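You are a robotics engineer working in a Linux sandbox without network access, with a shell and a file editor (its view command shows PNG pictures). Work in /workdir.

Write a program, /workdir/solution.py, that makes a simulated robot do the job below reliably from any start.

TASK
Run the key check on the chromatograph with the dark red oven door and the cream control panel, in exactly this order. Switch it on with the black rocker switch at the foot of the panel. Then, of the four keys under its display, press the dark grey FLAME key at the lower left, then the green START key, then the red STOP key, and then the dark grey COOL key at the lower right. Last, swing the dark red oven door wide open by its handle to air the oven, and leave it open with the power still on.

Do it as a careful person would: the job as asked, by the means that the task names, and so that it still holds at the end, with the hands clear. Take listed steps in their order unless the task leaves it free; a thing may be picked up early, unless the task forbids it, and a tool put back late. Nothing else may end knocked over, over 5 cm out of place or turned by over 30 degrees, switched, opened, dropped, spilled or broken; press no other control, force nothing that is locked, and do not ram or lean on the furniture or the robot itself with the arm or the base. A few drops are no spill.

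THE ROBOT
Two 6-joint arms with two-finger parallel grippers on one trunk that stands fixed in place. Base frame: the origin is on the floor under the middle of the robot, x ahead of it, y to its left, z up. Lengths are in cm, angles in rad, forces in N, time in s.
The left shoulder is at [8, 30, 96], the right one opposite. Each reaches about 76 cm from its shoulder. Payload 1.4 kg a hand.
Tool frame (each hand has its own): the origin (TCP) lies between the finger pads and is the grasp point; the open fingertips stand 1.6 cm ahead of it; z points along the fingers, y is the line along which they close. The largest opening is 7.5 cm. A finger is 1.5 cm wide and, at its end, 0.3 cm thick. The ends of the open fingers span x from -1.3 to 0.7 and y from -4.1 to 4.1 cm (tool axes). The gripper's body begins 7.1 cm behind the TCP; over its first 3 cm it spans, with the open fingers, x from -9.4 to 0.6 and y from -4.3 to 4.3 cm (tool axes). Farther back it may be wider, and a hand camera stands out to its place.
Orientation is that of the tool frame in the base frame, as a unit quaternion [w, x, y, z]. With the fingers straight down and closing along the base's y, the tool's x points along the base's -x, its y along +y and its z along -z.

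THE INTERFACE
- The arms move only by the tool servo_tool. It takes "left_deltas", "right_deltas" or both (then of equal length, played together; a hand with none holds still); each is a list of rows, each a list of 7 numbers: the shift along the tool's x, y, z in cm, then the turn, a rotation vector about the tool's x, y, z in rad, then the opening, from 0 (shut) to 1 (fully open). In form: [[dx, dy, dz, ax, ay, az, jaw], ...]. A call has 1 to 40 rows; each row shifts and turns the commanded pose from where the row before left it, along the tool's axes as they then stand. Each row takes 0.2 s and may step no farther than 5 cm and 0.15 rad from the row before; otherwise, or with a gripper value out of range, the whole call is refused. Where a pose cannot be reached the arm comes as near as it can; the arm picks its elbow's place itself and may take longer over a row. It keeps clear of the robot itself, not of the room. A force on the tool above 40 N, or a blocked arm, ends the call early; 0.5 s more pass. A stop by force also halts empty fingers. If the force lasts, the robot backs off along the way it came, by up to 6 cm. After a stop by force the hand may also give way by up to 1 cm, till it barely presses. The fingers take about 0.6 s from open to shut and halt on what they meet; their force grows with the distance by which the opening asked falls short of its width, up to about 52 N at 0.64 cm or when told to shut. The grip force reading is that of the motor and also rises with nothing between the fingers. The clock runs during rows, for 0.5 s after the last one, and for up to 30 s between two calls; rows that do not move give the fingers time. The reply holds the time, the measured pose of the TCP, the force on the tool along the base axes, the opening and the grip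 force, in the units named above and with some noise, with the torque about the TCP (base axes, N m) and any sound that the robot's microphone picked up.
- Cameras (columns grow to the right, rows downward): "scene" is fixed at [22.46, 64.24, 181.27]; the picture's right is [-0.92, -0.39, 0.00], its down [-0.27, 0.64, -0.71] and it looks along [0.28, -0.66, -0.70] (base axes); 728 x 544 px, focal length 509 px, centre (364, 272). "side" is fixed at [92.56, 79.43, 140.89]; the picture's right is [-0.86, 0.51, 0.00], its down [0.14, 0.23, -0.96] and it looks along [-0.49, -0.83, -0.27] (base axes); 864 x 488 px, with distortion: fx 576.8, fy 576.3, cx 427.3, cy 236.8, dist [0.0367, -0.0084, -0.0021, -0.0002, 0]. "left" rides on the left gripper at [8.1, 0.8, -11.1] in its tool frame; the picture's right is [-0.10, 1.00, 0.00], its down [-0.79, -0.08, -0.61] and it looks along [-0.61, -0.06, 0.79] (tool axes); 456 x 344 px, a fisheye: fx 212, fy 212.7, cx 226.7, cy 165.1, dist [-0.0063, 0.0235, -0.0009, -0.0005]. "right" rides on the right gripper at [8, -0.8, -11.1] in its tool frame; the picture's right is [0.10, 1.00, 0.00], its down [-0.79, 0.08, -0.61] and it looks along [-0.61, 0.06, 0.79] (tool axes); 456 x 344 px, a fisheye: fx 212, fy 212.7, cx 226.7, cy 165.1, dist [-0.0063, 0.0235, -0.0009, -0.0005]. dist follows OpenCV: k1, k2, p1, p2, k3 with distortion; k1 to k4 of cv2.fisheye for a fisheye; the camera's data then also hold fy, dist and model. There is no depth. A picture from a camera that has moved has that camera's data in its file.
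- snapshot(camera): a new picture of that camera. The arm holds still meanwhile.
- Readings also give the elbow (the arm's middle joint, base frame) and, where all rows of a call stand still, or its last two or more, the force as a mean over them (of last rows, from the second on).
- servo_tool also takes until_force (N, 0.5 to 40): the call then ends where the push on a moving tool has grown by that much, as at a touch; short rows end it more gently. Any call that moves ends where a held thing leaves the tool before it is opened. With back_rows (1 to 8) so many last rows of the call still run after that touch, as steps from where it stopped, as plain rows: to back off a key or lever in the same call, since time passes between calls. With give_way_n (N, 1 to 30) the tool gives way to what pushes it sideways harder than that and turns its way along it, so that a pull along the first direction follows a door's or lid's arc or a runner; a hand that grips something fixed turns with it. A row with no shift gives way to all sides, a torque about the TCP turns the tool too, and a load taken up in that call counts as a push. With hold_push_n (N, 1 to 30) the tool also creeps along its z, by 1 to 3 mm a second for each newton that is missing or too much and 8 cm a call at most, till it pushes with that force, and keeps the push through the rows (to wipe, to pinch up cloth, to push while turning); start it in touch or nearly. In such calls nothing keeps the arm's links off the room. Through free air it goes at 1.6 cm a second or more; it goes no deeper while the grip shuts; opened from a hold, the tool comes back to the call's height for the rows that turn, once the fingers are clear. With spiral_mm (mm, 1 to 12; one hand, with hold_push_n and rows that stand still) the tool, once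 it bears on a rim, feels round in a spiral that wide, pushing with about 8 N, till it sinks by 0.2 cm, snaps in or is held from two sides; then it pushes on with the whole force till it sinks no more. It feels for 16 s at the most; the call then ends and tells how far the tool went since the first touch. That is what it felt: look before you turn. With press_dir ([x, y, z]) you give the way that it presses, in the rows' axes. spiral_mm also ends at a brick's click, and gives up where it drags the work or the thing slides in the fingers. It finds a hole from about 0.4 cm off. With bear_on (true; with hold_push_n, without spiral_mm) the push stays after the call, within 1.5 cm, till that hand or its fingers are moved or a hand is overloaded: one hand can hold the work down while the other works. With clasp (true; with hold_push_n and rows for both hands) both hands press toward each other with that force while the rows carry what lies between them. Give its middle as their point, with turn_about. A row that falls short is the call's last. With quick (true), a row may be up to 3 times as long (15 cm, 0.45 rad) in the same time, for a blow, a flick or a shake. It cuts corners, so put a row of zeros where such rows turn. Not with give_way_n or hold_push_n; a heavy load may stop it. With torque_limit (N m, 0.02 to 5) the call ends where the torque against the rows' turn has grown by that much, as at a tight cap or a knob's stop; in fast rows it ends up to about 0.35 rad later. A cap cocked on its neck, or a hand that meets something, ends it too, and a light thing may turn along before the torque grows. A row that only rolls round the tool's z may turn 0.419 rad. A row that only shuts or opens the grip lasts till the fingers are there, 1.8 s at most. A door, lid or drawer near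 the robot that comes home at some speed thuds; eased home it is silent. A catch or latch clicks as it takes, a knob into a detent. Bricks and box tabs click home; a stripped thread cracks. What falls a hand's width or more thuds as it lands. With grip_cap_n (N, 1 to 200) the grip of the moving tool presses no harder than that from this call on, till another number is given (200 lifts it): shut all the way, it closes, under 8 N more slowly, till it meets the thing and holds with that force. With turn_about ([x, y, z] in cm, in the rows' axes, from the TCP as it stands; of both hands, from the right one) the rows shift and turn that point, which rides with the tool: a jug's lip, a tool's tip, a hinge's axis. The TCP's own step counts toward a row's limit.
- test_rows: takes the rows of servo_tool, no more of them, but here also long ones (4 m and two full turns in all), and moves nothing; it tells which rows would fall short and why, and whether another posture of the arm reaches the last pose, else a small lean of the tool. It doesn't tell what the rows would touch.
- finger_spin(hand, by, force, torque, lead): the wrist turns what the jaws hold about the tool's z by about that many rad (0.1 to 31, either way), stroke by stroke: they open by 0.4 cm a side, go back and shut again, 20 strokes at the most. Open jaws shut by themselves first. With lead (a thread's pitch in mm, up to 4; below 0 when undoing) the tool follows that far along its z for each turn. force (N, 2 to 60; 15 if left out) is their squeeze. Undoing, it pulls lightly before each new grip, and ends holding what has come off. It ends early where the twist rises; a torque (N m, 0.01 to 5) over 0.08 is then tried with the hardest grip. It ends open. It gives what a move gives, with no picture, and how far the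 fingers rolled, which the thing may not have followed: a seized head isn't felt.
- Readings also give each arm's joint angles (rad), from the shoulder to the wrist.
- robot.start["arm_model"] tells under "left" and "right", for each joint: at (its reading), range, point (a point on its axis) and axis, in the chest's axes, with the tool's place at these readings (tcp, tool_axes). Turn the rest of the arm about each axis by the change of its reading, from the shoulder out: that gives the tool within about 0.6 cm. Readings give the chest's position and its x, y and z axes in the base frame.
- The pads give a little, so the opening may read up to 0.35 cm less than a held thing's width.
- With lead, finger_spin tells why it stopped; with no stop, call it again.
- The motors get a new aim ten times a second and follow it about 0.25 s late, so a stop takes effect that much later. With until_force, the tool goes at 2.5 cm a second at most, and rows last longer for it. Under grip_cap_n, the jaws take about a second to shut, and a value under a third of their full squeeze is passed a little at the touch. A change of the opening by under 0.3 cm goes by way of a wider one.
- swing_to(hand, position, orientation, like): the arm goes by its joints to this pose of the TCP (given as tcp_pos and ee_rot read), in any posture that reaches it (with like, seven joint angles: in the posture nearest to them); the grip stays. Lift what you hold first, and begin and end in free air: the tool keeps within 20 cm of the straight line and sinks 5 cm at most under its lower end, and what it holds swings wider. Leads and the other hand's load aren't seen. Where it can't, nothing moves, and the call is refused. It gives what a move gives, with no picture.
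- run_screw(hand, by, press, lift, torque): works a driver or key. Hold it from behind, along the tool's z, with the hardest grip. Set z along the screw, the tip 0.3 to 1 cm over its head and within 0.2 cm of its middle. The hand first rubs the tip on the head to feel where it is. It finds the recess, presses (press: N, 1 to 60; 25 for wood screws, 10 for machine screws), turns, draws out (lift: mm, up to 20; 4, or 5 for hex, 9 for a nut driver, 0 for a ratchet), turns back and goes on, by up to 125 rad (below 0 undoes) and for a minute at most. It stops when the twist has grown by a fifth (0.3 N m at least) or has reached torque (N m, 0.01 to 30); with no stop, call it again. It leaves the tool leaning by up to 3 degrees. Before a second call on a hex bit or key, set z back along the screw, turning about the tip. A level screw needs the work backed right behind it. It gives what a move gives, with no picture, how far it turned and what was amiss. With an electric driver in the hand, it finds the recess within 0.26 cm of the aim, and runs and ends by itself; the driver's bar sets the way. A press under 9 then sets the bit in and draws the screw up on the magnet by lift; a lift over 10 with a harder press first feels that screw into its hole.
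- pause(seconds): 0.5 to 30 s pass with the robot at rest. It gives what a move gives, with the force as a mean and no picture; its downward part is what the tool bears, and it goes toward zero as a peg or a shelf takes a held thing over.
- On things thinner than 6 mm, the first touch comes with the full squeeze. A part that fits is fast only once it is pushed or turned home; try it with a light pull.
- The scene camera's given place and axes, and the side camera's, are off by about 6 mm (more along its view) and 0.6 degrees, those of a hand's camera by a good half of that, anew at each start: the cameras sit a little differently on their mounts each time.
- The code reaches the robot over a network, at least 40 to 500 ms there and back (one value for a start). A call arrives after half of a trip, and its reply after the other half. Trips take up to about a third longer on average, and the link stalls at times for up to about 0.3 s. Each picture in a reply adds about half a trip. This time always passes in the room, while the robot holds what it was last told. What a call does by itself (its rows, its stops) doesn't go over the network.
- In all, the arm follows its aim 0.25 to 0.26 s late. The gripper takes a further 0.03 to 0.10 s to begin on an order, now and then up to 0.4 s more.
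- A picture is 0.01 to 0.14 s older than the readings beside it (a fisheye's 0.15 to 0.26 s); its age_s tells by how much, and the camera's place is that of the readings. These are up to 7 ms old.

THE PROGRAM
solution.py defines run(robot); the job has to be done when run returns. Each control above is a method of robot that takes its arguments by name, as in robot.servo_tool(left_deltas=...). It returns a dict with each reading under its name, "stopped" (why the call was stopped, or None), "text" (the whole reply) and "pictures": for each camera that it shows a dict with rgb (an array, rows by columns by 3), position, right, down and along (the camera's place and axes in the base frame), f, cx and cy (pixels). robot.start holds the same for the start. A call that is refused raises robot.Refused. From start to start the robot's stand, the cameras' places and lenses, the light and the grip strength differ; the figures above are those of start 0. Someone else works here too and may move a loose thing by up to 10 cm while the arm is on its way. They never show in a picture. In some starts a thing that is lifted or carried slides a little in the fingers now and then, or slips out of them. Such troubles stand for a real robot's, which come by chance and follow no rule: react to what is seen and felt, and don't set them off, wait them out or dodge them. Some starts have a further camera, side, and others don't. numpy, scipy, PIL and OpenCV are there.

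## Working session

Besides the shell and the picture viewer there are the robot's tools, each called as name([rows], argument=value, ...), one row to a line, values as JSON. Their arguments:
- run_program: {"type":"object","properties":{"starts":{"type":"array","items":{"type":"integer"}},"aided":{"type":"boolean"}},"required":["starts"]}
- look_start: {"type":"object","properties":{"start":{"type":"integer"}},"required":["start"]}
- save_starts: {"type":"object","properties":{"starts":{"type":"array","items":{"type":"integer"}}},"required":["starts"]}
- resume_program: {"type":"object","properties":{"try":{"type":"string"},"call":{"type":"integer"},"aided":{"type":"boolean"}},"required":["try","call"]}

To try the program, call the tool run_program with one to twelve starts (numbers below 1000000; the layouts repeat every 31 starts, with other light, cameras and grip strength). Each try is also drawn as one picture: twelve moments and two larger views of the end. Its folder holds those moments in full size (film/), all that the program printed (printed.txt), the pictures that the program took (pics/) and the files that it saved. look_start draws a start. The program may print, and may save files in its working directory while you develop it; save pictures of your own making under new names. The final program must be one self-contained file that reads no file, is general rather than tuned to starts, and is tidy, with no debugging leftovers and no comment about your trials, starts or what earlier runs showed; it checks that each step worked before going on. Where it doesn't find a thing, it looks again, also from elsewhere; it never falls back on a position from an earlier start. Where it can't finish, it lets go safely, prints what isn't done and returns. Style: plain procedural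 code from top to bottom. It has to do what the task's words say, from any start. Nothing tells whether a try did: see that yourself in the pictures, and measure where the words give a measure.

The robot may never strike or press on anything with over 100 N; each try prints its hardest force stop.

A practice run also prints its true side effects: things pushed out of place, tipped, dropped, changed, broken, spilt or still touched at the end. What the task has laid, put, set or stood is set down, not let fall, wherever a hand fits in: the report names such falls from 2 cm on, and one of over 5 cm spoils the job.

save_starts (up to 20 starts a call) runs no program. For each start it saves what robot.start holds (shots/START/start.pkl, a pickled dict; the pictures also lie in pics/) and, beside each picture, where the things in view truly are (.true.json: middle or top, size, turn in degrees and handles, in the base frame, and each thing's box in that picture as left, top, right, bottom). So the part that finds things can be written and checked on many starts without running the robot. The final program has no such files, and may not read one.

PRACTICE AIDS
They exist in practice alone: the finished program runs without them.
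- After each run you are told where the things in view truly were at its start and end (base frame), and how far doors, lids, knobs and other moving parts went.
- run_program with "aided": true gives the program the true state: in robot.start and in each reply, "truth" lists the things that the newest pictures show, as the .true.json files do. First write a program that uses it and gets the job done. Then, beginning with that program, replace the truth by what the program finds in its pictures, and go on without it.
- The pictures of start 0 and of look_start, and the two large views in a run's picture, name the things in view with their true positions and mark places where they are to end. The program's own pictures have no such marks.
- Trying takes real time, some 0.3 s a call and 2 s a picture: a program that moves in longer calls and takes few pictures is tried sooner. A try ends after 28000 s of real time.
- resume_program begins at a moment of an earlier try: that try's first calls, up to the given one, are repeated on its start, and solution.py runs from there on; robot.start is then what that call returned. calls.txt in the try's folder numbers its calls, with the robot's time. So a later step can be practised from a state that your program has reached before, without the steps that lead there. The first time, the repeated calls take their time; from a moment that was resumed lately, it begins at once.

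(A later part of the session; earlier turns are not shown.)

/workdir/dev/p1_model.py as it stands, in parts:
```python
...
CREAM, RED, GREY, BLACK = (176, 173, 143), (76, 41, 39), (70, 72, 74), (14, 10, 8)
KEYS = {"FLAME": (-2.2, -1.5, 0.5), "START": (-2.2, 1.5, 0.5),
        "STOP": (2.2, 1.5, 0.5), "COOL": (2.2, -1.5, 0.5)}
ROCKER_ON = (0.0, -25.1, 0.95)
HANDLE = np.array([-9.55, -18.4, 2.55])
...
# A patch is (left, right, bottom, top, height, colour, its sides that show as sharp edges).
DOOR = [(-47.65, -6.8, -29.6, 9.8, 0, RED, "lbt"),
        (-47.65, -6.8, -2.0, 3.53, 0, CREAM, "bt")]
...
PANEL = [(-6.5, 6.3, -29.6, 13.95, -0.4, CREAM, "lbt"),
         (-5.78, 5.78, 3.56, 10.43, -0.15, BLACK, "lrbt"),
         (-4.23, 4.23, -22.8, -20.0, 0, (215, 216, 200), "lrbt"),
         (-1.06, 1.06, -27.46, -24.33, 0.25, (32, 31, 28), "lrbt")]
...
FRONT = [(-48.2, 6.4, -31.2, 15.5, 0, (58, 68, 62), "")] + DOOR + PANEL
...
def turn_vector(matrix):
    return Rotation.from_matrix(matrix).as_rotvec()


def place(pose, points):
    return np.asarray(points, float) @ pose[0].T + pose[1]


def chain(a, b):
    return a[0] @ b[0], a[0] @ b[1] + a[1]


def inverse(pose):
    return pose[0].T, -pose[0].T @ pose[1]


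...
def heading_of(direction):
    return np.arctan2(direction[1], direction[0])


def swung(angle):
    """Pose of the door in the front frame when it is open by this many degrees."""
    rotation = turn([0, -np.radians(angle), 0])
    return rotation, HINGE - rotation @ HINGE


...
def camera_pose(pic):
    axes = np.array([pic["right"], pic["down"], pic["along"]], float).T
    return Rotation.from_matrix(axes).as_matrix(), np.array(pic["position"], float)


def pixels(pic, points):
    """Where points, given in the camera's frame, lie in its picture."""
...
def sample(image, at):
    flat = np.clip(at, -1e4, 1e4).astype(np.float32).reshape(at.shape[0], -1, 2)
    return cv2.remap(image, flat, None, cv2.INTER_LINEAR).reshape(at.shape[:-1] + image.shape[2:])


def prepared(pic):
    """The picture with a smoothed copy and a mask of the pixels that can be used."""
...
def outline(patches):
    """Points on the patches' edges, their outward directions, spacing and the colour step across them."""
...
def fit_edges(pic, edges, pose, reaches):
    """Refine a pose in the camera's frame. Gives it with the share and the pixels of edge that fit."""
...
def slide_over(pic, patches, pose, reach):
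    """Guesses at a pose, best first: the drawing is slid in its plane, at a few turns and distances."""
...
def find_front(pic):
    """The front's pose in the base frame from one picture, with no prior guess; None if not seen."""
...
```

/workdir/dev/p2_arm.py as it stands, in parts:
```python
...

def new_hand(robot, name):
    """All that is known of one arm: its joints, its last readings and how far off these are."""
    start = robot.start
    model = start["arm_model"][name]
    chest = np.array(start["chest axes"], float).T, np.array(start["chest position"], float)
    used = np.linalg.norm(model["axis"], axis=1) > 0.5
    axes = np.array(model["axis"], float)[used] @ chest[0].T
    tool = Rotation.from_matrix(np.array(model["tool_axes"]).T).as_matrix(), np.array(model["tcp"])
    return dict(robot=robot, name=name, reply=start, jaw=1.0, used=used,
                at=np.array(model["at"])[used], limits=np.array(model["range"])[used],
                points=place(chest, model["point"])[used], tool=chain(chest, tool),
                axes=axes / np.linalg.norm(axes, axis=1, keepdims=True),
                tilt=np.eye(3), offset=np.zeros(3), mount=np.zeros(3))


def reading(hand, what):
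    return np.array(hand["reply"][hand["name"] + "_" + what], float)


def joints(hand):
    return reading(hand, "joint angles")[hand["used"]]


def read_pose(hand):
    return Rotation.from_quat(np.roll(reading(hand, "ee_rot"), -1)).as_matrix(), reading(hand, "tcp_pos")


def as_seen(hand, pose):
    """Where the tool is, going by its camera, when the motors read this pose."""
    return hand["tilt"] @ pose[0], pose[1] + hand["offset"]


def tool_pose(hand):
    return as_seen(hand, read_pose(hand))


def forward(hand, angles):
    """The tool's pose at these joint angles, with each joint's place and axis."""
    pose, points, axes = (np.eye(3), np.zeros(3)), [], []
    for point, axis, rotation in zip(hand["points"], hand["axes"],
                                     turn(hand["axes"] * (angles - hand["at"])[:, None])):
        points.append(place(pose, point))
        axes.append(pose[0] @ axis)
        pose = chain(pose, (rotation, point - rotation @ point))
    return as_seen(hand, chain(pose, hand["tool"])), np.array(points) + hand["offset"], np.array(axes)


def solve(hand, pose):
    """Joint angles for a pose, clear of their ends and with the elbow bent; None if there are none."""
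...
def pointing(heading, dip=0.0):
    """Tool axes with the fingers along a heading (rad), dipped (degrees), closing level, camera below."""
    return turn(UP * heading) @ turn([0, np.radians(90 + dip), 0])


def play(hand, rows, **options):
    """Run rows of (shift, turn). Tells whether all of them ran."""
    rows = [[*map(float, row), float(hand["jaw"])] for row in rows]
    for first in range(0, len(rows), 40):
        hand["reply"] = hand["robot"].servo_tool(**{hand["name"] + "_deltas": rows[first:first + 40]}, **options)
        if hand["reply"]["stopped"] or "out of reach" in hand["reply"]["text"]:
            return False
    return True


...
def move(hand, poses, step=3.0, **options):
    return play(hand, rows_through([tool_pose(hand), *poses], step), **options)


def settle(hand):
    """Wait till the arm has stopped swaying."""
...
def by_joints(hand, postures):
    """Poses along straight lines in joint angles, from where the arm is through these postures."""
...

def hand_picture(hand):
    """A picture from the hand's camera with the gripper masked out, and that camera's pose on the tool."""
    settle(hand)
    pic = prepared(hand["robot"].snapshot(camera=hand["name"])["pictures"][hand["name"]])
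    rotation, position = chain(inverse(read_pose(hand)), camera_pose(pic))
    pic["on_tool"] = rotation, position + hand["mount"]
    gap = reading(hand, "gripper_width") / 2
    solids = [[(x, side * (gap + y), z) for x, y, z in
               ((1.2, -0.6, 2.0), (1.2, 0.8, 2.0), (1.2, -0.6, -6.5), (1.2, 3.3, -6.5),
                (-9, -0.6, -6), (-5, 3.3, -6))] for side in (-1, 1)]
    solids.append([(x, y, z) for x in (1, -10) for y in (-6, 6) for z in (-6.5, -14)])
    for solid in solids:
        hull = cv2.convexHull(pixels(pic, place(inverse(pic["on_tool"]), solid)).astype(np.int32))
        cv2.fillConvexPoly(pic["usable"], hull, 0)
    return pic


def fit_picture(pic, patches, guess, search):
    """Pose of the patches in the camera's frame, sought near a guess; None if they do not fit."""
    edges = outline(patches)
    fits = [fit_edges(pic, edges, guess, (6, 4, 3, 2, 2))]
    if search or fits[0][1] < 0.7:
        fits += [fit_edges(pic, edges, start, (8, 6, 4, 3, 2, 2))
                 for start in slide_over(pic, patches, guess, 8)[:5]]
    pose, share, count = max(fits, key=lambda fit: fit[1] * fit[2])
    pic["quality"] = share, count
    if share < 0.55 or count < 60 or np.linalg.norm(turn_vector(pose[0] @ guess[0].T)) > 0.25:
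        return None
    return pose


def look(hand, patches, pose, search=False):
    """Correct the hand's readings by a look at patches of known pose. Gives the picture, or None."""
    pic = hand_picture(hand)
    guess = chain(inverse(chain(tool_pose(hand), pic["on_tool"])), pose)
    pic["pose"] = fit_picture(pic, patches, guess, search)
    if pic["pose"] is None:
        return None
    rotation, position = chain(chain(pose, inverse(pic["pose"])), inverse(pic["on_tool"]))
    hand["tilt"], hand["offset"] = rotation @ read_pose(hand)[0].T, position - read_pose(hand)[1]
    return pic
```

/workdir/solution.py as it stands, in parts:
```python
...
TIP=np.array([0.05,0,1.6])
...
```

View /tmp/a.png

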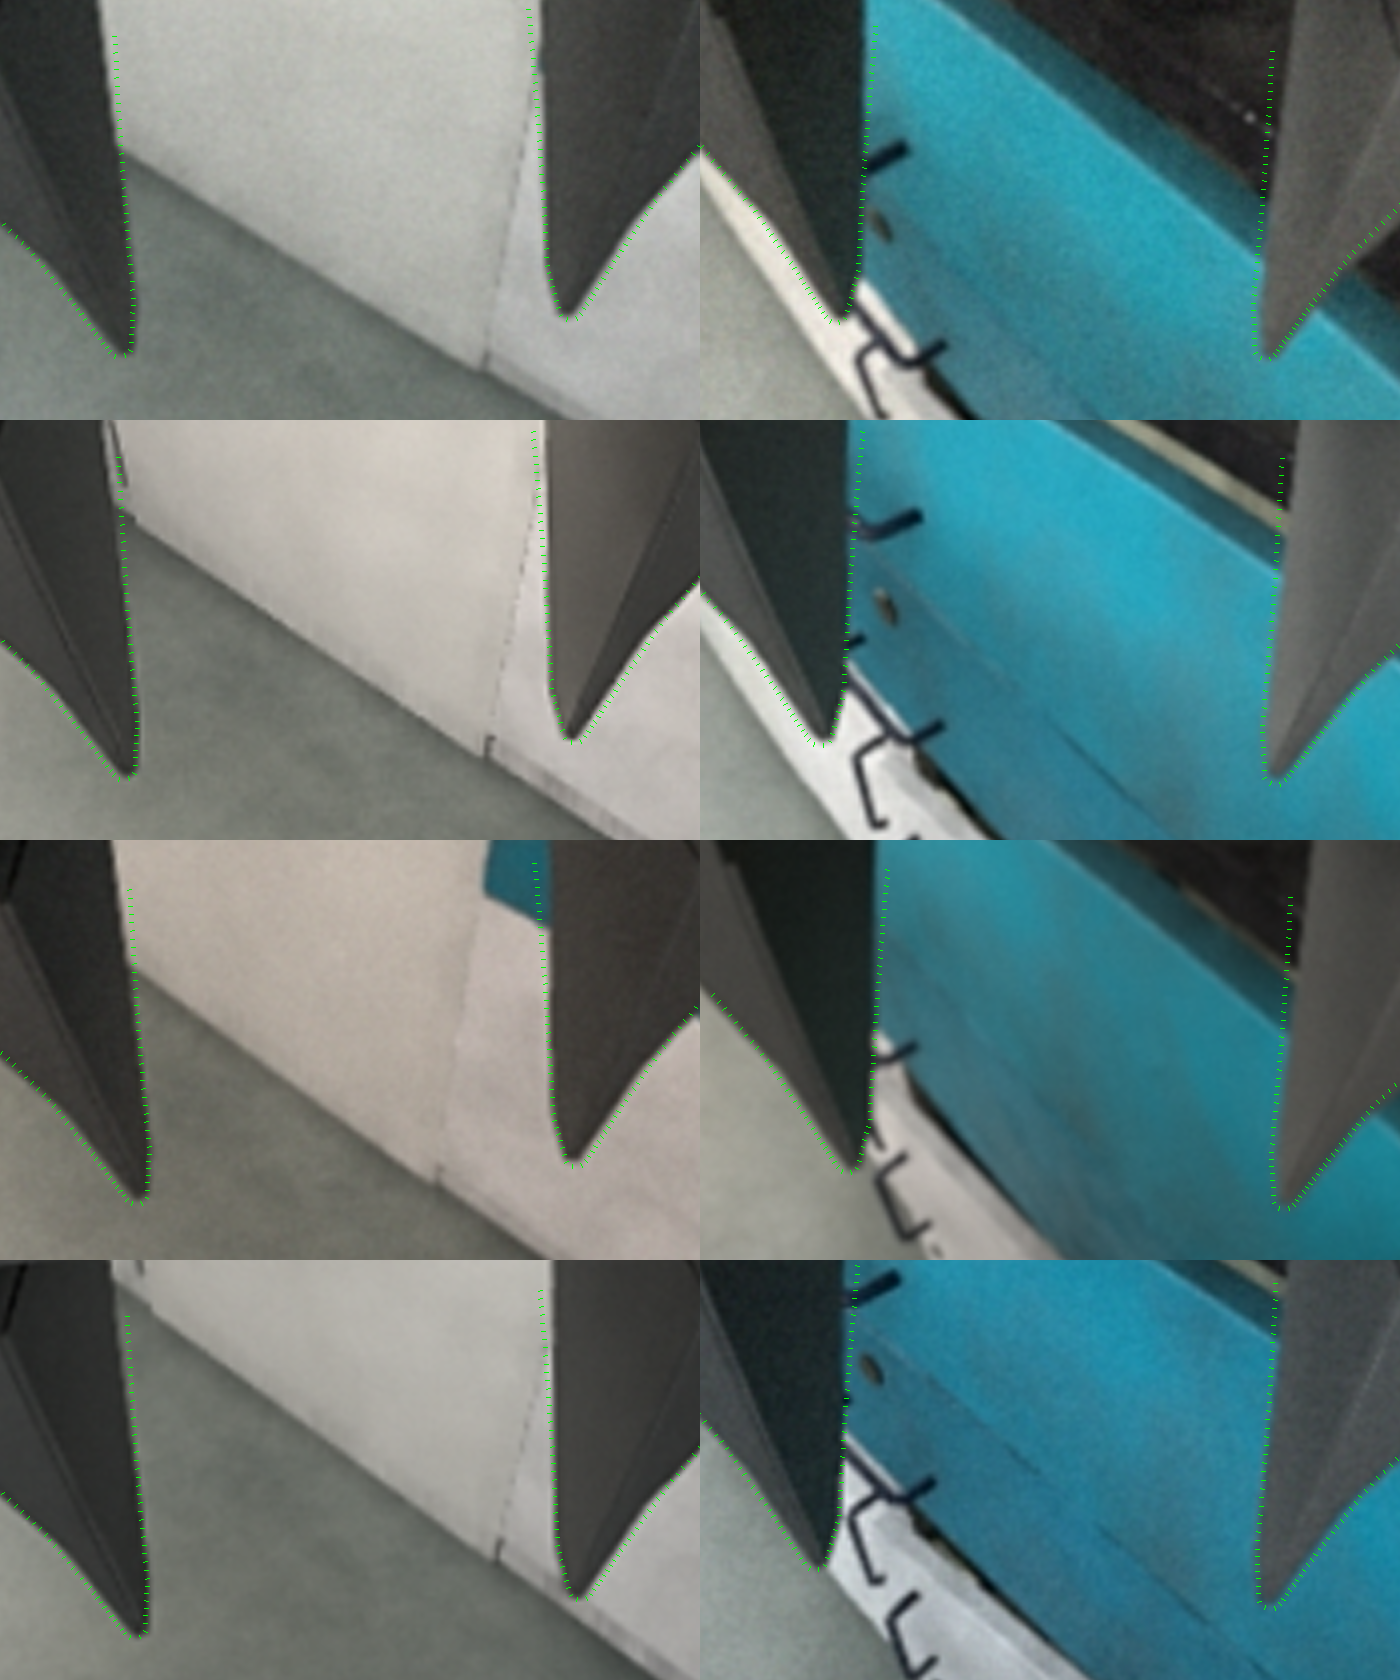

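```bash
cd /workdir/dev; cat > t13.py <<'E'
import pickle,glob,sys
exec(open('p1_model.py').read());exec(open('p2_arm.py').read())
from scipy.optimize import least_squares
np.set_printoptions(precision=2,suppress=True,linewidth=170)
def RIMof(p): return np.array([(-3.2,p[0],-1.5),(-1.5,p[1],0.3),(-0.5,p[2],p[3]),(0.5,p[4],p[3]),(0.6,p[5],p[3]-0.1),(0.6,p[6],0),(0.6,p[7],-1.5),(0.6,p[8],-3)])
def rims(RIM,gap):
    rim=np.vstack([np.linspace(a,b,k,endpoint=False) for a,b,k in zip(RIM,RIM[1:],(14,8,6,2,10,10,10))])+[0,gap,0]
    return np.vstack([rim,(rim*[1,-1,1])[::-1]])
def normals(at):
    d=np.vstack([np.gradient(h,axis=0) for h in np.split(at,2)]);return d[:,::-1]*[1,-1]/np.linalg.norm(d,axis=1,keepdims=True)
def seat(pic,to,pts):
    nrm=normals(pixels(pic,place(to,pts)));best=np.zeros(3)
    for step in (0.11,0.025):
        g=np.mgrid[-9:10,-9:10,-9:10].reshape(3,-1).T*step+best
        at=pixels(pic,place(to,pts-g[:,None]))
        c=np.linalg.norm(sample(pic['smooth'],at+0.8*nrm)-sample(pic['smooth'],at-0.8*nrm),axis=2)
        sc=np.sqrt(c).mean(1);best=g[sc.argmax()]
    return best,sc.max()/np.median(sc)
V=[]
for i in range(31):
    s=pickle.load(open(f'../shots/{i}/start.pkl','rb'))
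    for n in ('left','right'):
        pic=prepared(s['pictures'][n]);V.append((pic,inverse(chain(inverse(read_pose(dict(reply=s,name=n))),camera_pose(pic))),s[n+'_gripper_width']/2))
p=np.array([0,0,0,1.6,0.05,0.25,0.5,0.8,1.3])
for it in range(2):
    M=[];B=[]
    for pic,to,gap in V:
        pts=rims(RIMof(p),3.75);b,_=seat(pic,to,pts);at=pixels(pic,place(to,pts-b));n=normals(at);o=np.arange(-4,4.01,0.1)
        L=at[:,None]+o[:,None]*n[:,None];c=np.linalg.norm(sample(pic['smooth'],L+0.8*n[:,None])-sample(pic['smooth'],L-0.8*n[:,None]),axis=2)
        M.append((at+o[c.argmax(1)][:,None]*n,n,c.max(1)>15));B.append(b)
    def res(x):
        b=x[9:].reshape(-1,3);pts=rims(RIMof(x[:9]),3.75)
        return np.concatenate([(((pixels(v[0],place(v[1],pts-bb))-m[0])*m[1]).sum(1))[m[2]] for v,m,bb in zip(V,M,b)]+[b.mean(0)*300,(x[:9]-p)*1])
    r=least_squares(res,np.r_[p,(np.array(B)-np.mean(B,0)).ravel()],loss='soft_l1',f_scale=0.3,max_nfev=25);p=r.x[:9];print(p,np.median(abs(r.fun)),np.mean(B,0),r.x[9:].reshape(-1,3).std(0))
print(RIMof(p))
pts=rims(RIMof(p),3.75);B=[seat(pic,to,pts) for pic,to,g in V]
for i in range(31): print(i,B[2*i][0],round(float(B[2*i][1]),2),B[2*i+1][0],round(float(B[2*i+1][1]),2))
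B=np.array([b[0] for b in B]);print(B[::2].mean(0),B[1::2].mean(0),B.std(0))
for f in ('v000','v001'):
    q=pickle.load(open(f'../runs/009_start8/{f}.pkl','rb'));print(seat(prepared(q),inverse(q['on_tool']),pts))
E
time python t13.py
```

```text
[ 0.07 -0.03  0.01  1.57  0.02  0.26  0.52  0.84  1.51] 0.18106279181577678 [-0.05  0.01 -0.01] [0.24 0.22 0.27]
[ 0.08 -0.03  0.    1.56  0.02  0.27  0.51  0.85  1.52] 0.18364071917241376 [-0.01  0.01  0.  ] [0.25 0.22 0.27]
[[-3.2   0.08 -1.5 ]
 [-1.5  -0.03  0.3 ]
 [-0.5   0.    1.56]
 [ 0.5   0.02  1.56]
 [ 0.6   0.27  1.46]
 [ 0.6   0.51  0.  ]
 [ 0.6   0.85 -1.5 ]
 [ 0.6   1.52 -3.  ]]
0 [ 0.08 -0.22  0.11] 1.64 [ 0.22  0.05 -0.28] 1.51
1 [-0.11 -0.05 -0.08] 1.55 [ 0.08  0.16 -0.03] 1.51
2 [-0.06 -0.08  0.56] 1.65 [-0.06 -0.03 -0.08] 1.41
3 [-0.22  0.36 -0.14] 1.83 [0.11 0.14 0.2 ] 1.59
4 [-0.03 -0.24  0.41] 1.81 [ 0.06  0.38 -0.65] 1.42
5 [-0.38 -0.08  0.41] 1.95 [-0.11 -0.22 -0.11] 1.57
6 [ 0.08  0.17 -0.54] 1.67 [-0.17  0.2  -0.01] 1.45
7 [ 0.08 -0.24 -0.12] 1.79 [ 0.14 -0.28 -0.03] 1.43
8 [ 0.03 -0.03  0.14] 1.9 [-0.24 -0.08  0.36] 1.59
9 [-0.47  0.11  0.24] 1.9 [ 0.14 -0.03 -0.41] 1.63
10 [ 0.58  0.05 -0.3 ] 1.48 [ 0.2  -0.14 -0.22] 1.51
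11 [-0.36 -0.27  0.21] 1.86 [-0.03  0.22 -0.2 ] 1.57
12 [-0.71 -0.05  0.23] 1.62 [ 0.17 -0.36  0.16] 1.32
13 [ 0.08 -0.03 -0.2 ] 1.68 [ 0.03  0.33 -0.16] 1.48
14 [-0.22 -0.05  0.44] 1.71 [ 0.05  0.28 -0.21] 1.59
15 [-0.05  0.11 -0.5 ] 1.82 [ 0.06 -0.28  0.41] 1.63
16 [0.3  0.22 0.03] 1.51 [-0.08 -0.14  0.61] 1.58
17 [ 0.22  0.03 -0.05] 1.67 [ 0.16  0.17 -0.37] 1.52
18 [0.08 0.22 0.32] 1.53 [-0.08  0.39 -0.14] 1.6
19 [-0.14 -0.2  -0.36] 1.61 [-0.22  0.05 -0.33] 1.44
20 [-0.22 -0.49  0.16] 1.72 [ 0.08 -0.5  -0.06] 1.63
21 [-0.17  0.03  0.14] 1.9 [ 0.36  0.11 -0.18] 1.57
22 [-0.22  0.11 -0.2 ] 1.8 [ 0.05 -0.27  0.4 ] 1.57
23 [ 0.49  0.22 -0.27] 1.71 [0.22 0.3  0.01] 1.38
24 [ 0.28 -0.03  0.34] 1.81 [-0.66  0.33  0.17] 1.57
25 [ 0.27  0.22 -0.08] 1.65 [ 0.3 -0.2 -0.2] 1.48
26 [0.47 0.14 0.06] 1.76 [-0.08 -0.24  0.14] 1.55
27 [ 0.17 -0.14 -0.14] 1.75 [ 0.21 -0.05  0.13] 1.57
28 [0.03 0.03 0.28] 1.62 [-0.22  0.03 -0.08] 1.43
29 [-0.27  0.08 -0.07] 1.72 [-0.11  0.41  0.14] 1.61
30 [0.   0.22 0.16] 1.81 [-0.3  -0.33 -0.05] 1.62
[-0.01  0.    0.04] [ 0.01  0.01 -0.03] [0.25 0.22 0.27]
(array([-0.22, -0.06,  0.44]), np.float32(1.6999384))
(array([-0.24, -0.08,  0.49]), np.float32(1.6815379))
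real	1m8.318s
user	1m9.500s
sys	0m4.497s
```

```bash
cd /workdir; cut -c1-190 runs/009_start8/printed.txt | grep -v display2; cat dev/t2.py | head -40; python - <<'E'
import pickle,numpy as np
s=pickle.load(open('/workdir/shots/8/start.pkl','rb'))
print(s.keys());print(s['arm_model']['left'])
E
```

```text
view q [  0.9 370. ] tip [  0.84 -12.94  12.86] off [-1.07  0.21  0.98] [ 2.72 -4.31 -0.73] F [ 9. -2.  1.] el 1.64   []
tips q [  0.79 216.  ] tip [  0.03 -21.54   6.43] off [-0.86  0.41  1.15] [ 2.1  -4.96 -0.65] F [-5.  0. -1.] el 1.68   []
rocker 4 q [  0.62 105.  ] tip [0.11 0.05 3.72] off [-0.38  0.45  1.17] [ 1.18 -5.74 -0.79] F [5. 1. 3.] el 1.65   []
rocker 2.2 q None tip [-0.09 -0.11  2.24] off [-0.38  0.45  1.17] [ 1.18 -5.74 -0.79] F [ 6. -0.  3.] el 1.60   []
rocker 1.0 q None tip [-0.02 -0.14  1.07] off [-0.38  0.45  1.17] [ 1.18 -5.74 -0.79] F [5. 1. 2.] el 1.57   []
rocker pressed q [ 0.56 70.  ] tip [-0.5   0.27 -0.93] off [-0.13  0.63  1.31] [ 1.17 -5.51 -0.55] F [6. 2. 8.] el 1.50  powe=20 ['heard: click']
rocker display q [  0.76 175.  ] tip [-0.38  6.71  6.12] off [-1.83 -0.15  1.27] [ 2.76 -4.06 -1.23] F [ 7. -4.  2.] el 1.06  powe=20 []
FLAME 4 q [  0.78 223.  ] tip [0.83 0.56 4.87] off [-1.97  0.06  1.22] [ 2.28 -4.63 -0.85] F [-4.  2. -1.] el 1.38  powe=20 []
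FLAME 2.2 q [  0.72 191.  ] tip [-0.06 -0.51  2.09] off [-1.86  0.04  1.36] [ 2.31 -4.27 -0.8 ] F [ 4. -3.  3.] el 1.28  powe=20 []
FLAME 1.0 q [  0.71 165.  ] tip [-0.07 -0.06  1.04] off [-1.95  0.08  1.27] [ 2.04 -4.37 -0.52] F [ 5. -2.  3.] el 1.23  powe=20 []
FLAME pressed q [  0.67 147.  ] tip [-0.39 -0.17 -0.16] off [-1.89  0.12  1.28] [ 2.01 -4.31 -0.57] F [ 1. -0.  1.] el 1.17 stopped in row 10 powe=20 flam=0.03 ['heard: click']
FLAME display q [  0.76 192.  ] tip [-0.6   5.65  6.55] off [-1.79 -0.14  1.31] [ 2.97 -3.71 -1.32] F [ 1. -3. -0.] el 1.14  powe=20 []
START 4 q [  0.81 205.  ] tip [0.9 1.7 5. ] off [-2.04  0.06  1.29] [ 2.85 -3.97 -1.01] F [2. 1. 1.] el 1.24  powe=20 []
START 2.2 q [  0.79 202.  ] tip [ 0.08 -0.43  2.16] off [-1.97  0.09  1.24] [ 1.86 -4.76 -0.81] F [ 4. -1.  3.] el 1.18  powe=20 []
START 1.0 q [  0.76 171.  ] tip [-0.09 -0.07  0.97] off [-2.    0.09  1.22] [ 1.82 -4.5  -0.52] F [ 5. -2.  3.] el 1.09  powe=20 []
START pressed q [  0.72 152.  ] tip [-0.44 -0.21 -0.16] off [-1.94  0.13  1.24] [ 1.57 -4.66 -0.46] F [ 0. -0.  1.] el 1.02 stopped in row 10 powe=20 star=0.05 ['heard: click']
START display q [  0.76 192.  ] tip [-0.34  5.66  6.42] off [-1.78 -0.14  1.32] [ 2.86 -3.74 -1.32] F [ 4. -5.  0.] el 1.13  powe=20 []
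STOP 4 q [  0.85 224.  ] tip [0.34 0.72 4.79] off [-2.04  0.1   1.29] [ 2.37 -4.14 -0.92] F [-4.  1. -1.] el 1.47  powe=20 []
STOP 2.2 q [  0.82 195.  ] tip [0.63 0.76 2.44] off [-2.09  0.05  1.29] [ 2.13 -4.24 -0.67] F [ 4. -2.  3.] el 1.42  powe=20 []
STOP 1.0 q [  0.75 179.  ] tip [-0.01 -0.03  0.97] off [-2.04  0.03  1.31] [ 2.02 -4.06 -0.37] F [ 6. -3.  4.] el 1.36  powe=20 []
STOP pressed q [  0.73 163.  ] tip [-0.4  -0.28 -0.1 ] off [-1.96  0.09  1.31] [ 1.73 -4.33 -0.5 ] F [-2.  1.  0.] el 1.32 stopped in row 10 powe=20 stop=0.1 ['heard: click']
STOP display q [  0.78 180.  ] tip [0.39 6.54 6.81] off [-1.92 -0.19  1.29] [ 2.84 -4.06 -1.28] F [ 6. -4.  2.] el 1.17  powe=20 []
COOL 4 q [  0.75 213.  ] tip [-0.15 -0.55  4.51] off [-1.91  0.11  1.24] [ 2.09 -4.64 -0.84] F [-5.  1. -2.] el 1.57  powe=20 []
COOL 2.2 q [  0.75 189.  ] tip [0.47 0.8  2.34] off [-2.01 -0.    1.34] [ 2.02 -4.22 -0.35] F [ 4. -2.  3.] el 1.52  powe=20 []
COOL 1.0 q [  0.71 174.  ] tip [0.05 0.04 0.82] off [-1.78 -0.02  1.5 ] [ 1.97 -3.5   0.23] F [ 5. -2.  3.] el 1.49  powe=20 []
COOL pressed q [  0.63 150.  ] tip [-0.2   0.08 -0.4 ] off [-1.73  0.06  1.51] [ 1.74 -3.66  0.06] F [-1.  1.  1.] el 1.45 stopped in row 10 powe=20 cool=0.12 ['heard: click']
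COOL display q [  0.74 173.  ] tip [0.32 6.33 6.92] off [-1.92 -0.24  1.28] [ 2.89 -3.97 -1.28] F [ 6. -3.  1.] el 1.18  powe=20 []
from kin import *
import pickle
np.set_printoptions(precision=2,suppress=True,linewidth=150)
s=pickle.load(open('../shots/0/start.pkl','rb'))
L=arm_of(s,'left');Rr=arm_of(s,'right')
u=np.array([-1,-1,0])/2**.5;n=np.array([-1,1,0])/2**.5
for name,off in [('A',[0,0,0]),('B',[0,7.07,0]),('C',[3.54,3.54,0]),('D',[7.07,0,0])]:
    off=np.array(off);print(name)
    for nm,P in [('start',[61.2,-20,121.7]),('cool',[58.1,-23.1,118.7]),('sw',[59.3,-21.2,95.1])]:
        for head in (-45,-30):
          for back in (0,14):
            R=tool(head,0);p=np.array(P)+off-R[:,2]*(1.6+back)
            q,e=ik(Rr,p,R,np.array([0.4,0.3,1.5,-0.3,2.5,0]))
            print('  ',nm,head,back,q,round(e,2))
    piv=np.array([93.9,11.7,101.8])+off
    for th in (0,10,20,30,45,60,70,80,85,90,95,100):
        Rd=rv(-UP*np.radians(th));h=piv+Rd@(38.2*u+2.7*n)
        out=[]
        for arm in (L,Rr):
            ok=[]
            for head in range(-120,60,5):
                R=tool(head,0);q,e=ik(arm,h,R,np.array([0,0.6,1.0,-0.3,1.57,0]),it=40)
                if e<0.1: ok.append(head+45+th)
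            out.append((min(ok),max(ok)) if ok else None)
        print('   door',th,h,'rel heading range L,R',out)
dict_keys(['stopped', 'text', 'time_s', 'left_tcp_pos', 'left_ee_rot', 'left_contact_force', 'left_moment', 'left_gripper_width', 'left_finger_force', 'left_joint angles', 'left_elbow', 'right_tcp_pos', 'right_ee_rot', 'right_contact_force', 'right_moment', 'right_gripper_width', 'right_finger_force', 'right_joint angles', 'right_elbow', 'chest position', 'chest axes', 'pictures', 'arm_model'])
{'at': [-0.00489, 0.45867, 0.0, 1.61146, 1.07355, 1.57673, -0.00471], 'range': [[-2.58309, 3.01942], [-1.53589, 2.05949], [0.0, 0.0], [0.03491, 3.05433], [-1.53589, 1.53589], [0.03491, 3.10669], [-2.05949, 2.05949]], 'point': [[6.0, 30.0, -4.09], [8.0, 30.01, 0.0], [8.0, 30.01, 0.0], [19.69, 30.06, 23.67], [44.07, 30.18, 17.21], [48.01, 30.2, 9.8], [44.05, 30.2, 6.28]], 'axis': [[0.0, 0.0, -1.0], [-0.0048, 1.0, 0.0], [0.0, 0.0, 0.0], [-0.0048, 1.0, 0.0], [-0.0048, 1.0, 0.0], [1.0, 0.0048, -0.0019], [0.0019, -0.0059, 1.0]], 'slides': [False, False, False, False, False, False, False], 'tcp': [39.62, 30.28, -6.81], 'tool_axes': [[-1.0, -0.0001, 0.0019], [-0.0001, 1.0, 0.0059], [-0.0019, 0.0059, -1.0]]}
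```

```bash
cd /workdir/dev; python - <<'E'
s=open('p1_model.py').read()
s=s.replace('DOOR = [(-47.65, -6.8, -29.6, 9.8, 0, RED, "lbt"),','DOOR = [(-47.65, -6.8, -29.6, 9.8, 0, RED, "t"),')
open('p1_model.py','w').write(s)
s=open('p2_arm.py').read()
a=s.index('def new_hand');b=s.index('def reading')
s=s[:a]+'''TIP = np.array([0.05, 0, 1.6])
# Outline of a finger's end as its camera sees it (tool axes, y counted from the pad).
FINGER = np.array([(-3.2, 0.08, -1.5), (-1.5, -0.03, 0.3), (-0.5, 0, 1.56), (0.5, 0.02, 1.56),
                   (0.6, 0.27, 1.46), (0.6, 0.51, 0), (0.6, 0.85, -1.5), (0.6, 1.52, -3)])


def new_hand(robot, name):
    """All that is known of one arm: its joints, its camera, its last readings and how far off these are."""
    start = robot.start
    model = start["arm_model"][name]
    chest = np.array(start["chest axes"], float).T, np.array(start["chest position"], float)
    used = np.linalg.norm(model["axis"], axis=1) > 0.5
    axes = np.array(model["axis"], float)[used] @ chest[0].T
    tool = Rotation.from_matrix(np.array(model["tool_axes"]).T).as_matrix(), np.array(model["tcp"])
    hand = dict(robot=robot, name=name, reply=start, jaw=1.0, used=used,
                at=np.array(model["at"])[used], limits=np.array(model["range"])[used],
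                points=place(chest, model["point"])[used], tool=chain(chest, tool),
                axes=axes / np.linalg.norm(axes, axis=1, keepdims=True),
                correction=(np.eye(3), np.zeros(3)))
    hand["camera"] = camera_seat(hand, prepared(start["pictures"][name]))
    return hand


def camera_seat(hand, pic):
    """The camera's pose on the tool, corrected by where it sees the open fingers."""
    seat = chain(inverse(read_pose(hand)), camera_pose(pic))
    rim = np.vstack([np.linspace(a, b, count, endpoint=False)
                     for a, b, count in zip(FINGER, FINGER[1:], (14, 8, 6, 2, 10, 10, 10))])
    rim[:, 1] += reading(hand, "gripper_width") / 2
    rims = np.array([rim, rim * [1, -1, 1]])
    along = np.gradient(pixels(pic, place(inverse(seat), rims)), axis=1).reshape(-1, 2)
    across = 0.8 * along[:, ::-1] * [1, -1] / np.linalg.norm(along, axis=1, keepdims=True)
    for step in (0.11, 0.025):
        shifts = step * np.mgrid[-9:10, -9:10, -9:10].reshape(3, -1).T
        at = pixels(pic, place(inverse(seat), rims.reshape(-1, 3) - shifts[:, None]))
        contrast = np.linalg.norm(sample(pic["smooth"], at + across) - sample(pic["smooth"], at - across), axis=2)
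        seat = seat[0], seat[1] + shifts[np.sqrt(contrast).mean(1).argmax()]
    return seat


'''+s[b:]
a=s.index('def as_seen');b=s.index('def forward')
s=s[:a]+'''def tool_pose(hand):
    """Where the tool is, going by the motors and the last look with its camera."""
    return chain(hand["correction"], read_pose(hand))


'''+s[b:]
s=s.replace('pose, points, axes = (np.eye(3), np.zeros(3)), [], []','pose, points, axes = hand["correction"], [], []')
s=s.replace('return as_seen(hand, chain(pose, hand["tool"])), np.array(points) + hand["offset"], np.array(axes)','return chain(pose, hand["tool"]), np.array(points), np.array(axes)')
s=s.replace('''        hand["reply"] = hand["robot"].servo_tool(''','''        hand["reply"] = hand["robot"].servo_tool(''')
a=s.index('def hand_picture')
s=s[:a]+'''def hand_picture(hand):
    """A picture from the hand's camera, taken at rest, with the gripper masked out."""
    settle(hand)
    pic = prepared(hand["robot"].snapshot(camera=hand["name"])["pictures"][hand["name"]])
    gap = reading(hand, "gripper_width") / 2
    solids = [[(x, side * (gap + y), z) for x, y, z in
               ((0.8, -0.15, 1.8), (0.8, 0.5, 1.8), (-0.7, -0.15, 1.8), (0.8, -0.15, -6.5), (0.8, 3.1, -6.5),
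                (-9, -0.15, -6), (-5, 3.1, -6))] for side in (-1, 1)]
    solids.append([(x, y, z) for x in (1, -10) for y in (-6, 6) for z in (-6.5, -14)])
    for solid in solids:
        hull = cv2.convexHull(pixels(pic, place(inverse(hand["camera"]), solid)).astype(np.int32))
        cv2.fillConvexPoly(pic["usable"], hull, 0)
    return pic


def fit_picture(pic, patches, guess, search):
    """Pose of the patches in the camera's frame, sought near a guess; None if they do not fit."""
    edges = outline(patches)
    fits = [fit_edges(pic, edges, guess, (6, 4, 3, 2, 2))]
    if search or fits[0][1] < 0.8:
        fits += [fit_edges(pic, edges, start, (8, 6, 4, 3, 2, 2))
                 for start in slide_over(pic, patches, guess, 8)[:5]]
    pose, share, count = max(fits, key=lambda fit: fit[1] * fit[2])
    pic["quality"] = share, count
    pic["guess"] = guess
    if share < 0.65 or count < 250 or np.linalg.norm(turn_vector(pose[0] @ guess[0].T)) > 0.25:
        return None
    return pose


def look(hand, patches, pose, search=False):
    """Correct the hand's readings by a look at patches of known pose. Gives the picture, or None."""
    pic = hand_picture(hand)
    hand["pic"] = pic
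    guess = chain(inverse(chain(tool_pose(hand), hand["camera"])), pose)
    pic["pose"] = fit_picture(pic, patches, guess, search)
    if pic["pose"] is None:
        return None
    hand["correction"] = chain(pose, inverse(chain(chain(read_pose(hand), hand["camera"]), pic["pose"])))
    return pic
'''
open('p2_arm.py','w').write(s)
E
cat > dbg.py <<'E'
import pickle
np.set_printoptions(precision=2,suppress=True,linewidth=200)
N=[0]
def tr(r): return ' '.join('%s=%.3g'%(t['name'].split()[2][:4],t['now']) for t in r.get('truth',[]) if 'flame chrom' in t['name'] and abs(t['now'])>0.005)
def extra(r): return [l[:90] for l in r['text'].split('\n') if not l.startswith(('left_','right_','chest','time','right joints','left joints','stopped'))]
def dump(pic,tag,H,**k):
    pickle.dump(dict({k:v for k,v in pic.items() if k not in('smooth','usable')},usable=pic['usable']>0,tag=tag,reply={k:v for k,v in H['reply'].items() if k!='pictures'},hand=H['name'],on_tool=H['camera'],correction=H['correction'],**k),open('v%03d.pkl'%N[0],'wb'));N[0]+=1
E
cat > e6.py <<'E'
def run(robot):
    front=find_front(prepared(robot.start['pictures']['scene']));H=new_hand(robot,'right');L=new_hand(robot,'left')
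    hd=heading_of(-front[0][:,2]);n=front[0][:,2]
    def at(pt,off,R): return R,place(front,pt)+n*off-R@TIP
    def st(tag,H,F=front):
        r=H['reply']
        print(tag,'tcp',place(inverse(F),tool_pose(H)[1]),'F',(reading(H,'contact_force')@F[0]).round(0),'w',reading(H,'gripper_width'),(r['stopped'] or '')[:60],tr(r),extra(r))
    def lk(tag,pt=None,search=False,H=H,P=FRONT,F=front):
        pic=look(H,P,F,search);tp=place(inverse(F),place(tool_pose(H),TIP))
        print(tag,'OK' if pic else 'FAIL',np.array(H['pic']['quality']),'tip',tp-(0 if pt is None else pt),np.degrees(turn_vector(H['correction'][0])),'q',joints(H))
        dump(H['pic'],tag,H,front=front)
    R=pointing(hd+np.radians(22),10)
    q=solve(H,at((0,-14,0),12,R));q0=joints(H);qa=q0.copy();qa[1]=-0.1;qa[2]=1.8;qa[0]=0.3
    move(H,by_joints(H,[qa,q]),step=4);lk('view',search=True)
    H['jaw']=0
    for name,pt,sl,dip in [('rocker',ROCKER_ON,18,15)]+[(k,v,25,-10) for k,v in KEYS.items()]:
        R=pointing(hd+np.radians(sl),dip)
        for off in (4,2.2,1.0):
            move(H,[at(pt,off,R)],step=3 if off==4 else 1);lk(f'{name} {off}',pt)
        d=tool_pose(H)[0].T@-n
        D=place(inverse(front),place(tool_pose(H),TIP))[2]-pt[2]+1.6
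        play(H,[np.r_[d*D/10,0,0,0]]*10+[np.r_[-d*1.0,0,0,0]]*4,until_force=16,back_rows=4);st(name+' pressed',H)
    move(H,[at((0,6,0),7,pointing(hd+np.radians(25),-10))]);lk('display')
    R=pointing(hd+np.radians(22),0);grip=place(front,HANDLE)-R[:,2]*0.3
    H['jaw']=0.5
    for back in (9,5,3):
        move(H,[(R,grip-R[:,2]*back)],step=3 if back==9 else 1);lk(f'handle {back}',HANDLE)
    move(H,[(R,grip)],step=0.7);lk('handle 0',HANDLE);st('at',H)
    H['jaw']=0;play(H,[np.zeros(6)]*6);st('shut',H);lk('gripped',HANDLE)
    p0=tool_pose(H)[1]
    def arc(a): return place(chain(front,swung(a)),HANDLE)
    for a0,a1 in ((0,2),(2,4),(4,8),(8,15),(15,22)):
        T=tool_pose(H);ok=move(H,[(T[0],T[1]+arc(a)-arc(a0)) for a in np.linspace(a0,a1,4)[1:]],step=0.7);st(f'pull {a1}',H)
        if not ok: break
    H['jaw']=0.35;play(H,[np.zeros(6)]*4);st('open',H)
    T=tool_pose(H);move(H,[(T[0],T[1]-T[0][:,2]*6)],step=1.5);st('back',H)
    move(H,[at((8,-10,0),14,pointing(hd+np.radians(35),0))]);lk('park');st('park',H)
    H['reply']=robot.pause(seconds=5);st('later',H)
    robot.snapshot(camera='scene')
    D=chain(front,swung(21));R=pointing(hd+np.radians(20),0);grip=place(D,HANDLE)
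    q=solve(L,(R,grip-R[:,2]*12));print(q)
    move(L,by_joints(L,[q]),step=4);lk('L panel',H=L,P=PANEL,search=True);lk('L door',H=L,P=DOOR,F=D,search=True);st('L',L)
E
cat p1_model.py p2_arm.py dbg.py e6.py > ../solution.py
```

```text
(no output)
```

run_program(starts=[8], aided=true)

```text
start 8: the program ran to its end; ended at 145 s after 88 calls; force stops 0; side effects: none; picture: runs/010_start8/film.png
truly, at the start (base frame, cm): flame chromatograph power switch middle [66.8, -21.6, 94.2], turned to -0.0 degrees (shut 0.0, open 20.0); flame chromatograph flame key middle [68.4, -20.2, 118.7], slid to -0.0 (shut 0.0, open 0.2); flame chromatograph start key middle [68.4, -20.2, 121.7], slid to -0.0 (shut 0.0, open 0.2); flame chromatograph stop key middle [65.3, -23.3, 121.7], slid to -0.0 (shut 0.0, open 0.2); flame chromatograph cool key middle [65.3, -23.3, 118.7], slid to -0.0 (shut 0.0, open 0.2); flame chromatograph oven door middle [87.6, -3.8, 110.6], turned to 0.0 degrees (shut 0.0, open 105.0); autosampler vial middle [67.0, -41.4, 89.7], turned -135.0 degrees; autosampler vial middle [66.8, -44.5, 89.7], turned -135.0 degrees; vial rack middle [70.0, -43.1, 88.5], turned -138.0 degrees; autosampler vial middle [71.6, -43.2, 89.7], turned -135.0 degrees; autosampler vial middle [71.4, -46.3, 89.7], turned -135.0 degrees; bench paper middle [71.9, -47.6, 87.5], its own corners [[69.7, -36.1, 87.5], [60.8, -44.2, 87.6], [74.1, -59.0, 87.5], [83.1, -51.0, 87.5]], 100% lying open; spares upper drawer middle [79.8, -31.9, 73.4], slid to 0.0 (shut 0.0, open 36.0)
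truly, at the end (base frame, cm): flame chromatograph power switch middle [66.8, -21.6, 94.4], turned to 20.0 degrees (shut 0.0, open 20.0); flame chromatograph flame key middle [68.4, -20.2, 118.7], slid to -0.0 (shut 0.0, open 0.2); flame chromatograph start key middle [68.4, -20.2, 121.7], slid to -0.0 (shut 0.0, open 0.2); flame chromatograph stop key middle [65.3, -23.3, 121.7], slid to -0.0 (shut 0.0, open 0.2); flame chromatograph cool key middle [65.3, -23.3, 118.7], slid to -0.0 (shut 0.0, open 0.2); flame chromatograph oven door middle [83.2, 1.5, 110.6], turned to 19.5 degrees (shut 0.0, open 105.0); autosampler vial middle [70.2, -38.5, 89.7], turned -135.0 degrees; autosampler vial middle [67.0, -41.4, 89.7], turned -135.0 degrees; autosampler vial middle [66.8, -44.5, 89.7], turned -135.0 degrees; vial rack middle [70.0, -43.1, 88.5], turned -138.0 degrees; autosampler vial middle [71.6, -43.2, 89.7], turned -135.0 degrees; autosampler vial middle [74.7, -43.4, 89.7], turned -135.0 degrees; autosampler vial middle [71.4, -46.3, 89.7], turned -135.0 degrees; autosampler vial middle [69.8, -47.8, 89.7], turned -135.0 degrees
truly, parts that move: flame chromatograph power switch turns from 0 (shut) to 20 (open) degrees: -0 at the start, -0 to 20 on the way, 20 at the end; flame chromatograph flame key slides from 0 (shut) to 2 (open) mm: -0 at the start, -0 to -0 on the way, -0 at the end; flame chromatograph start key slides from 0 (shut) to 2 (open) mm: -0 at the start, -0 to -0 on the way, -0 at the end; flame chromatograph stop key slides from 0 (shut) to 2 (open) mm: -0 at the start, -0 to -0 on the way, -0 at the end; flame chromatograph cool key slides from 0 (shut) to 2 (open) mm: -0 at the start, -0 to -0 on the way, -0 at the end; flame chromatograph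 oven door turns from 0 (shut) to 105 (open) degrees: 0 at the start, 0 to 19.5 on the way, 19.5 at the end; spares upper drawer slides from 0 (shut) to 360 (open) mm: 0 at the start, 0 to 0 on the way, 0 at the end; spares lower drawer slides from 0 (shut) to 360 (open) mm: 0 at the start, 0 to 0 on the way, 0 at the end
.  2. -3.] w 0.0  powe=20 ['a touch in row 10; it went on from row 11', 'heard: click']
COOL 4 OK [   0.87 1493.31] tip [ 0.31 -0.01  3.94] [ 2.14 -4.62 -1.08] q [ 0.37  0.37  1.54 -0.47  2.25 -0.14]
COOL 2.2 OK [   0.89 1530.68] tip [0.43 0.75 2.97] [ 1.95 -4.88 -0.87] q [ 0.35  0.38  1.51 -0.48  2.24 -0.15]
COOL 1.0 OK [   0.88 1528.41] tip [-0.01  0.04  1.06] [ 1.87 -4.69 -1.08] q [ 0.31  0.43  1.47 -0.47  2.2  -0.15]
COOL pressed tcp [ 2.33 -2.2   5.45] F [-5.  2. -3.] w 0.0  powe=20 ['a touch in row 10; it went on from row 11', 'heard: click']
display OK [   0.86 1184.64] tip [0.15 6.42 6.74] [ 2.65 -4.25 -1.97] q [ 0.44  0.45  1.14 -0.18  2.33 -0.16]
handle 9 OK [   0.92 1152.57] tip [4.63 0.01 7.63] [ 2.71 -4.17 -0.9 ] q [ 0.54  0.72  1.52 -0.58  2.48 -0.01]
handle 5 OK [   0.92 1175.83] tip [ 1.22 -0.59  4.16] [ 2.71 -4.22 -0.63] q [ 0.49  0.9   1.2  -0.45  2.46 -0.01]
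handle 3 OK [   0.91 1148.28] tip [ 0.61 -0.19  1.67] [ 2.73 -4.16 -0.67] q [ 0.45  0.96  1.07 -0.39  2.42 -0.01]
handle 0 OK [  0.86 905.57] tip [-0.49 -0.18 -1.16] [ 2.74 -4.17 -0.73] q [ 0.41  1.08  0.86 -0.3   2.37 -0.02]
at tcp [ -9.44 -18.54   2.88] F [4. 1. 2.] w 3.81  powe=20 []
shut tcp [ -9.47 -18.62   2.89] F [ 7. -0.  3.] w 0.87  powe=20 []
gripped OK [   0.85 1045.27] tip [-0.51 -0.25 -1.16] [ 2.67 -4.31 -0.68] q [ 0.41  1.08  0.85 -0.3   2.37 -0.01]
pull 2 tcp [ -9.53 -18.58   3.41] F [-3.  0. -2.] w 0.87  powe=20 oven=0.3 []
pull 4 tcp [ -9.66 -18.59   4.48] F [-5.  0. -3.] w 0.87  powe=20 oven=1.8 []
pull 8 tcp [-10.01 -18.54   7.09] F [-9.  0. -3.] w 0.87  powe=20 oven=5.8 []
pull 15 tcp [-11.1  -18.49  11.65] F [ 4.  0. -0.] w 0.87  powe=20 oven=12.8 []
pull 22 tcp [-12.69 -18.34  15.92] F [ 7. -0. -1.] w 0.87  powe=20 oven=19.5 []
open tcp [-12.82 -18.45  16.39] F [4. 1. 0.] w 2.57  powe=20 oven=19.5 []
back tcp [-10.99 -20.18  22.09] F [-6. -1. -1.] w 2.57  powe=20 oven=19.5 []
park FAIL [  0.46 594.25] tip [ 8.25 -9.29 14.44] [ 2.67 -4.31 -0.68] q [ 0.48  0.01  2.04 -0.42  2.21  0.  ]
park tcp [ 9.17 -9.26 15.75] F [-4. -0. -0.] w 2.57  powe=20 oven=19.5 []
later tcp [ 9.19 -9.29 15.74] F [-4.  0. -1.] w 2.57  powe=20 oven=19.5 []
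[ 0.51  0.33  2.14 -0.9   1.65 -0.  ]
L panel OK [  0.87 709.69] tip [ -9.09 -18.81  27.35] [-1.79 -0.55  1.32] q [ 0.51  0.35  2.13 -0.89  1.64  0.  ]
L door OK [  0.9  451.02] tip [ -3.2  -18.93  12.11] [-2.72 -1.07 -1.8 ] q [ 0.51  0.35  2.13 -0.89  1.64  0.  ]
L tcp [-10.07 -18.91  28.8 ] F [-2. -0. -3.] w 7.5  powe=20 oven=19.5 []
```

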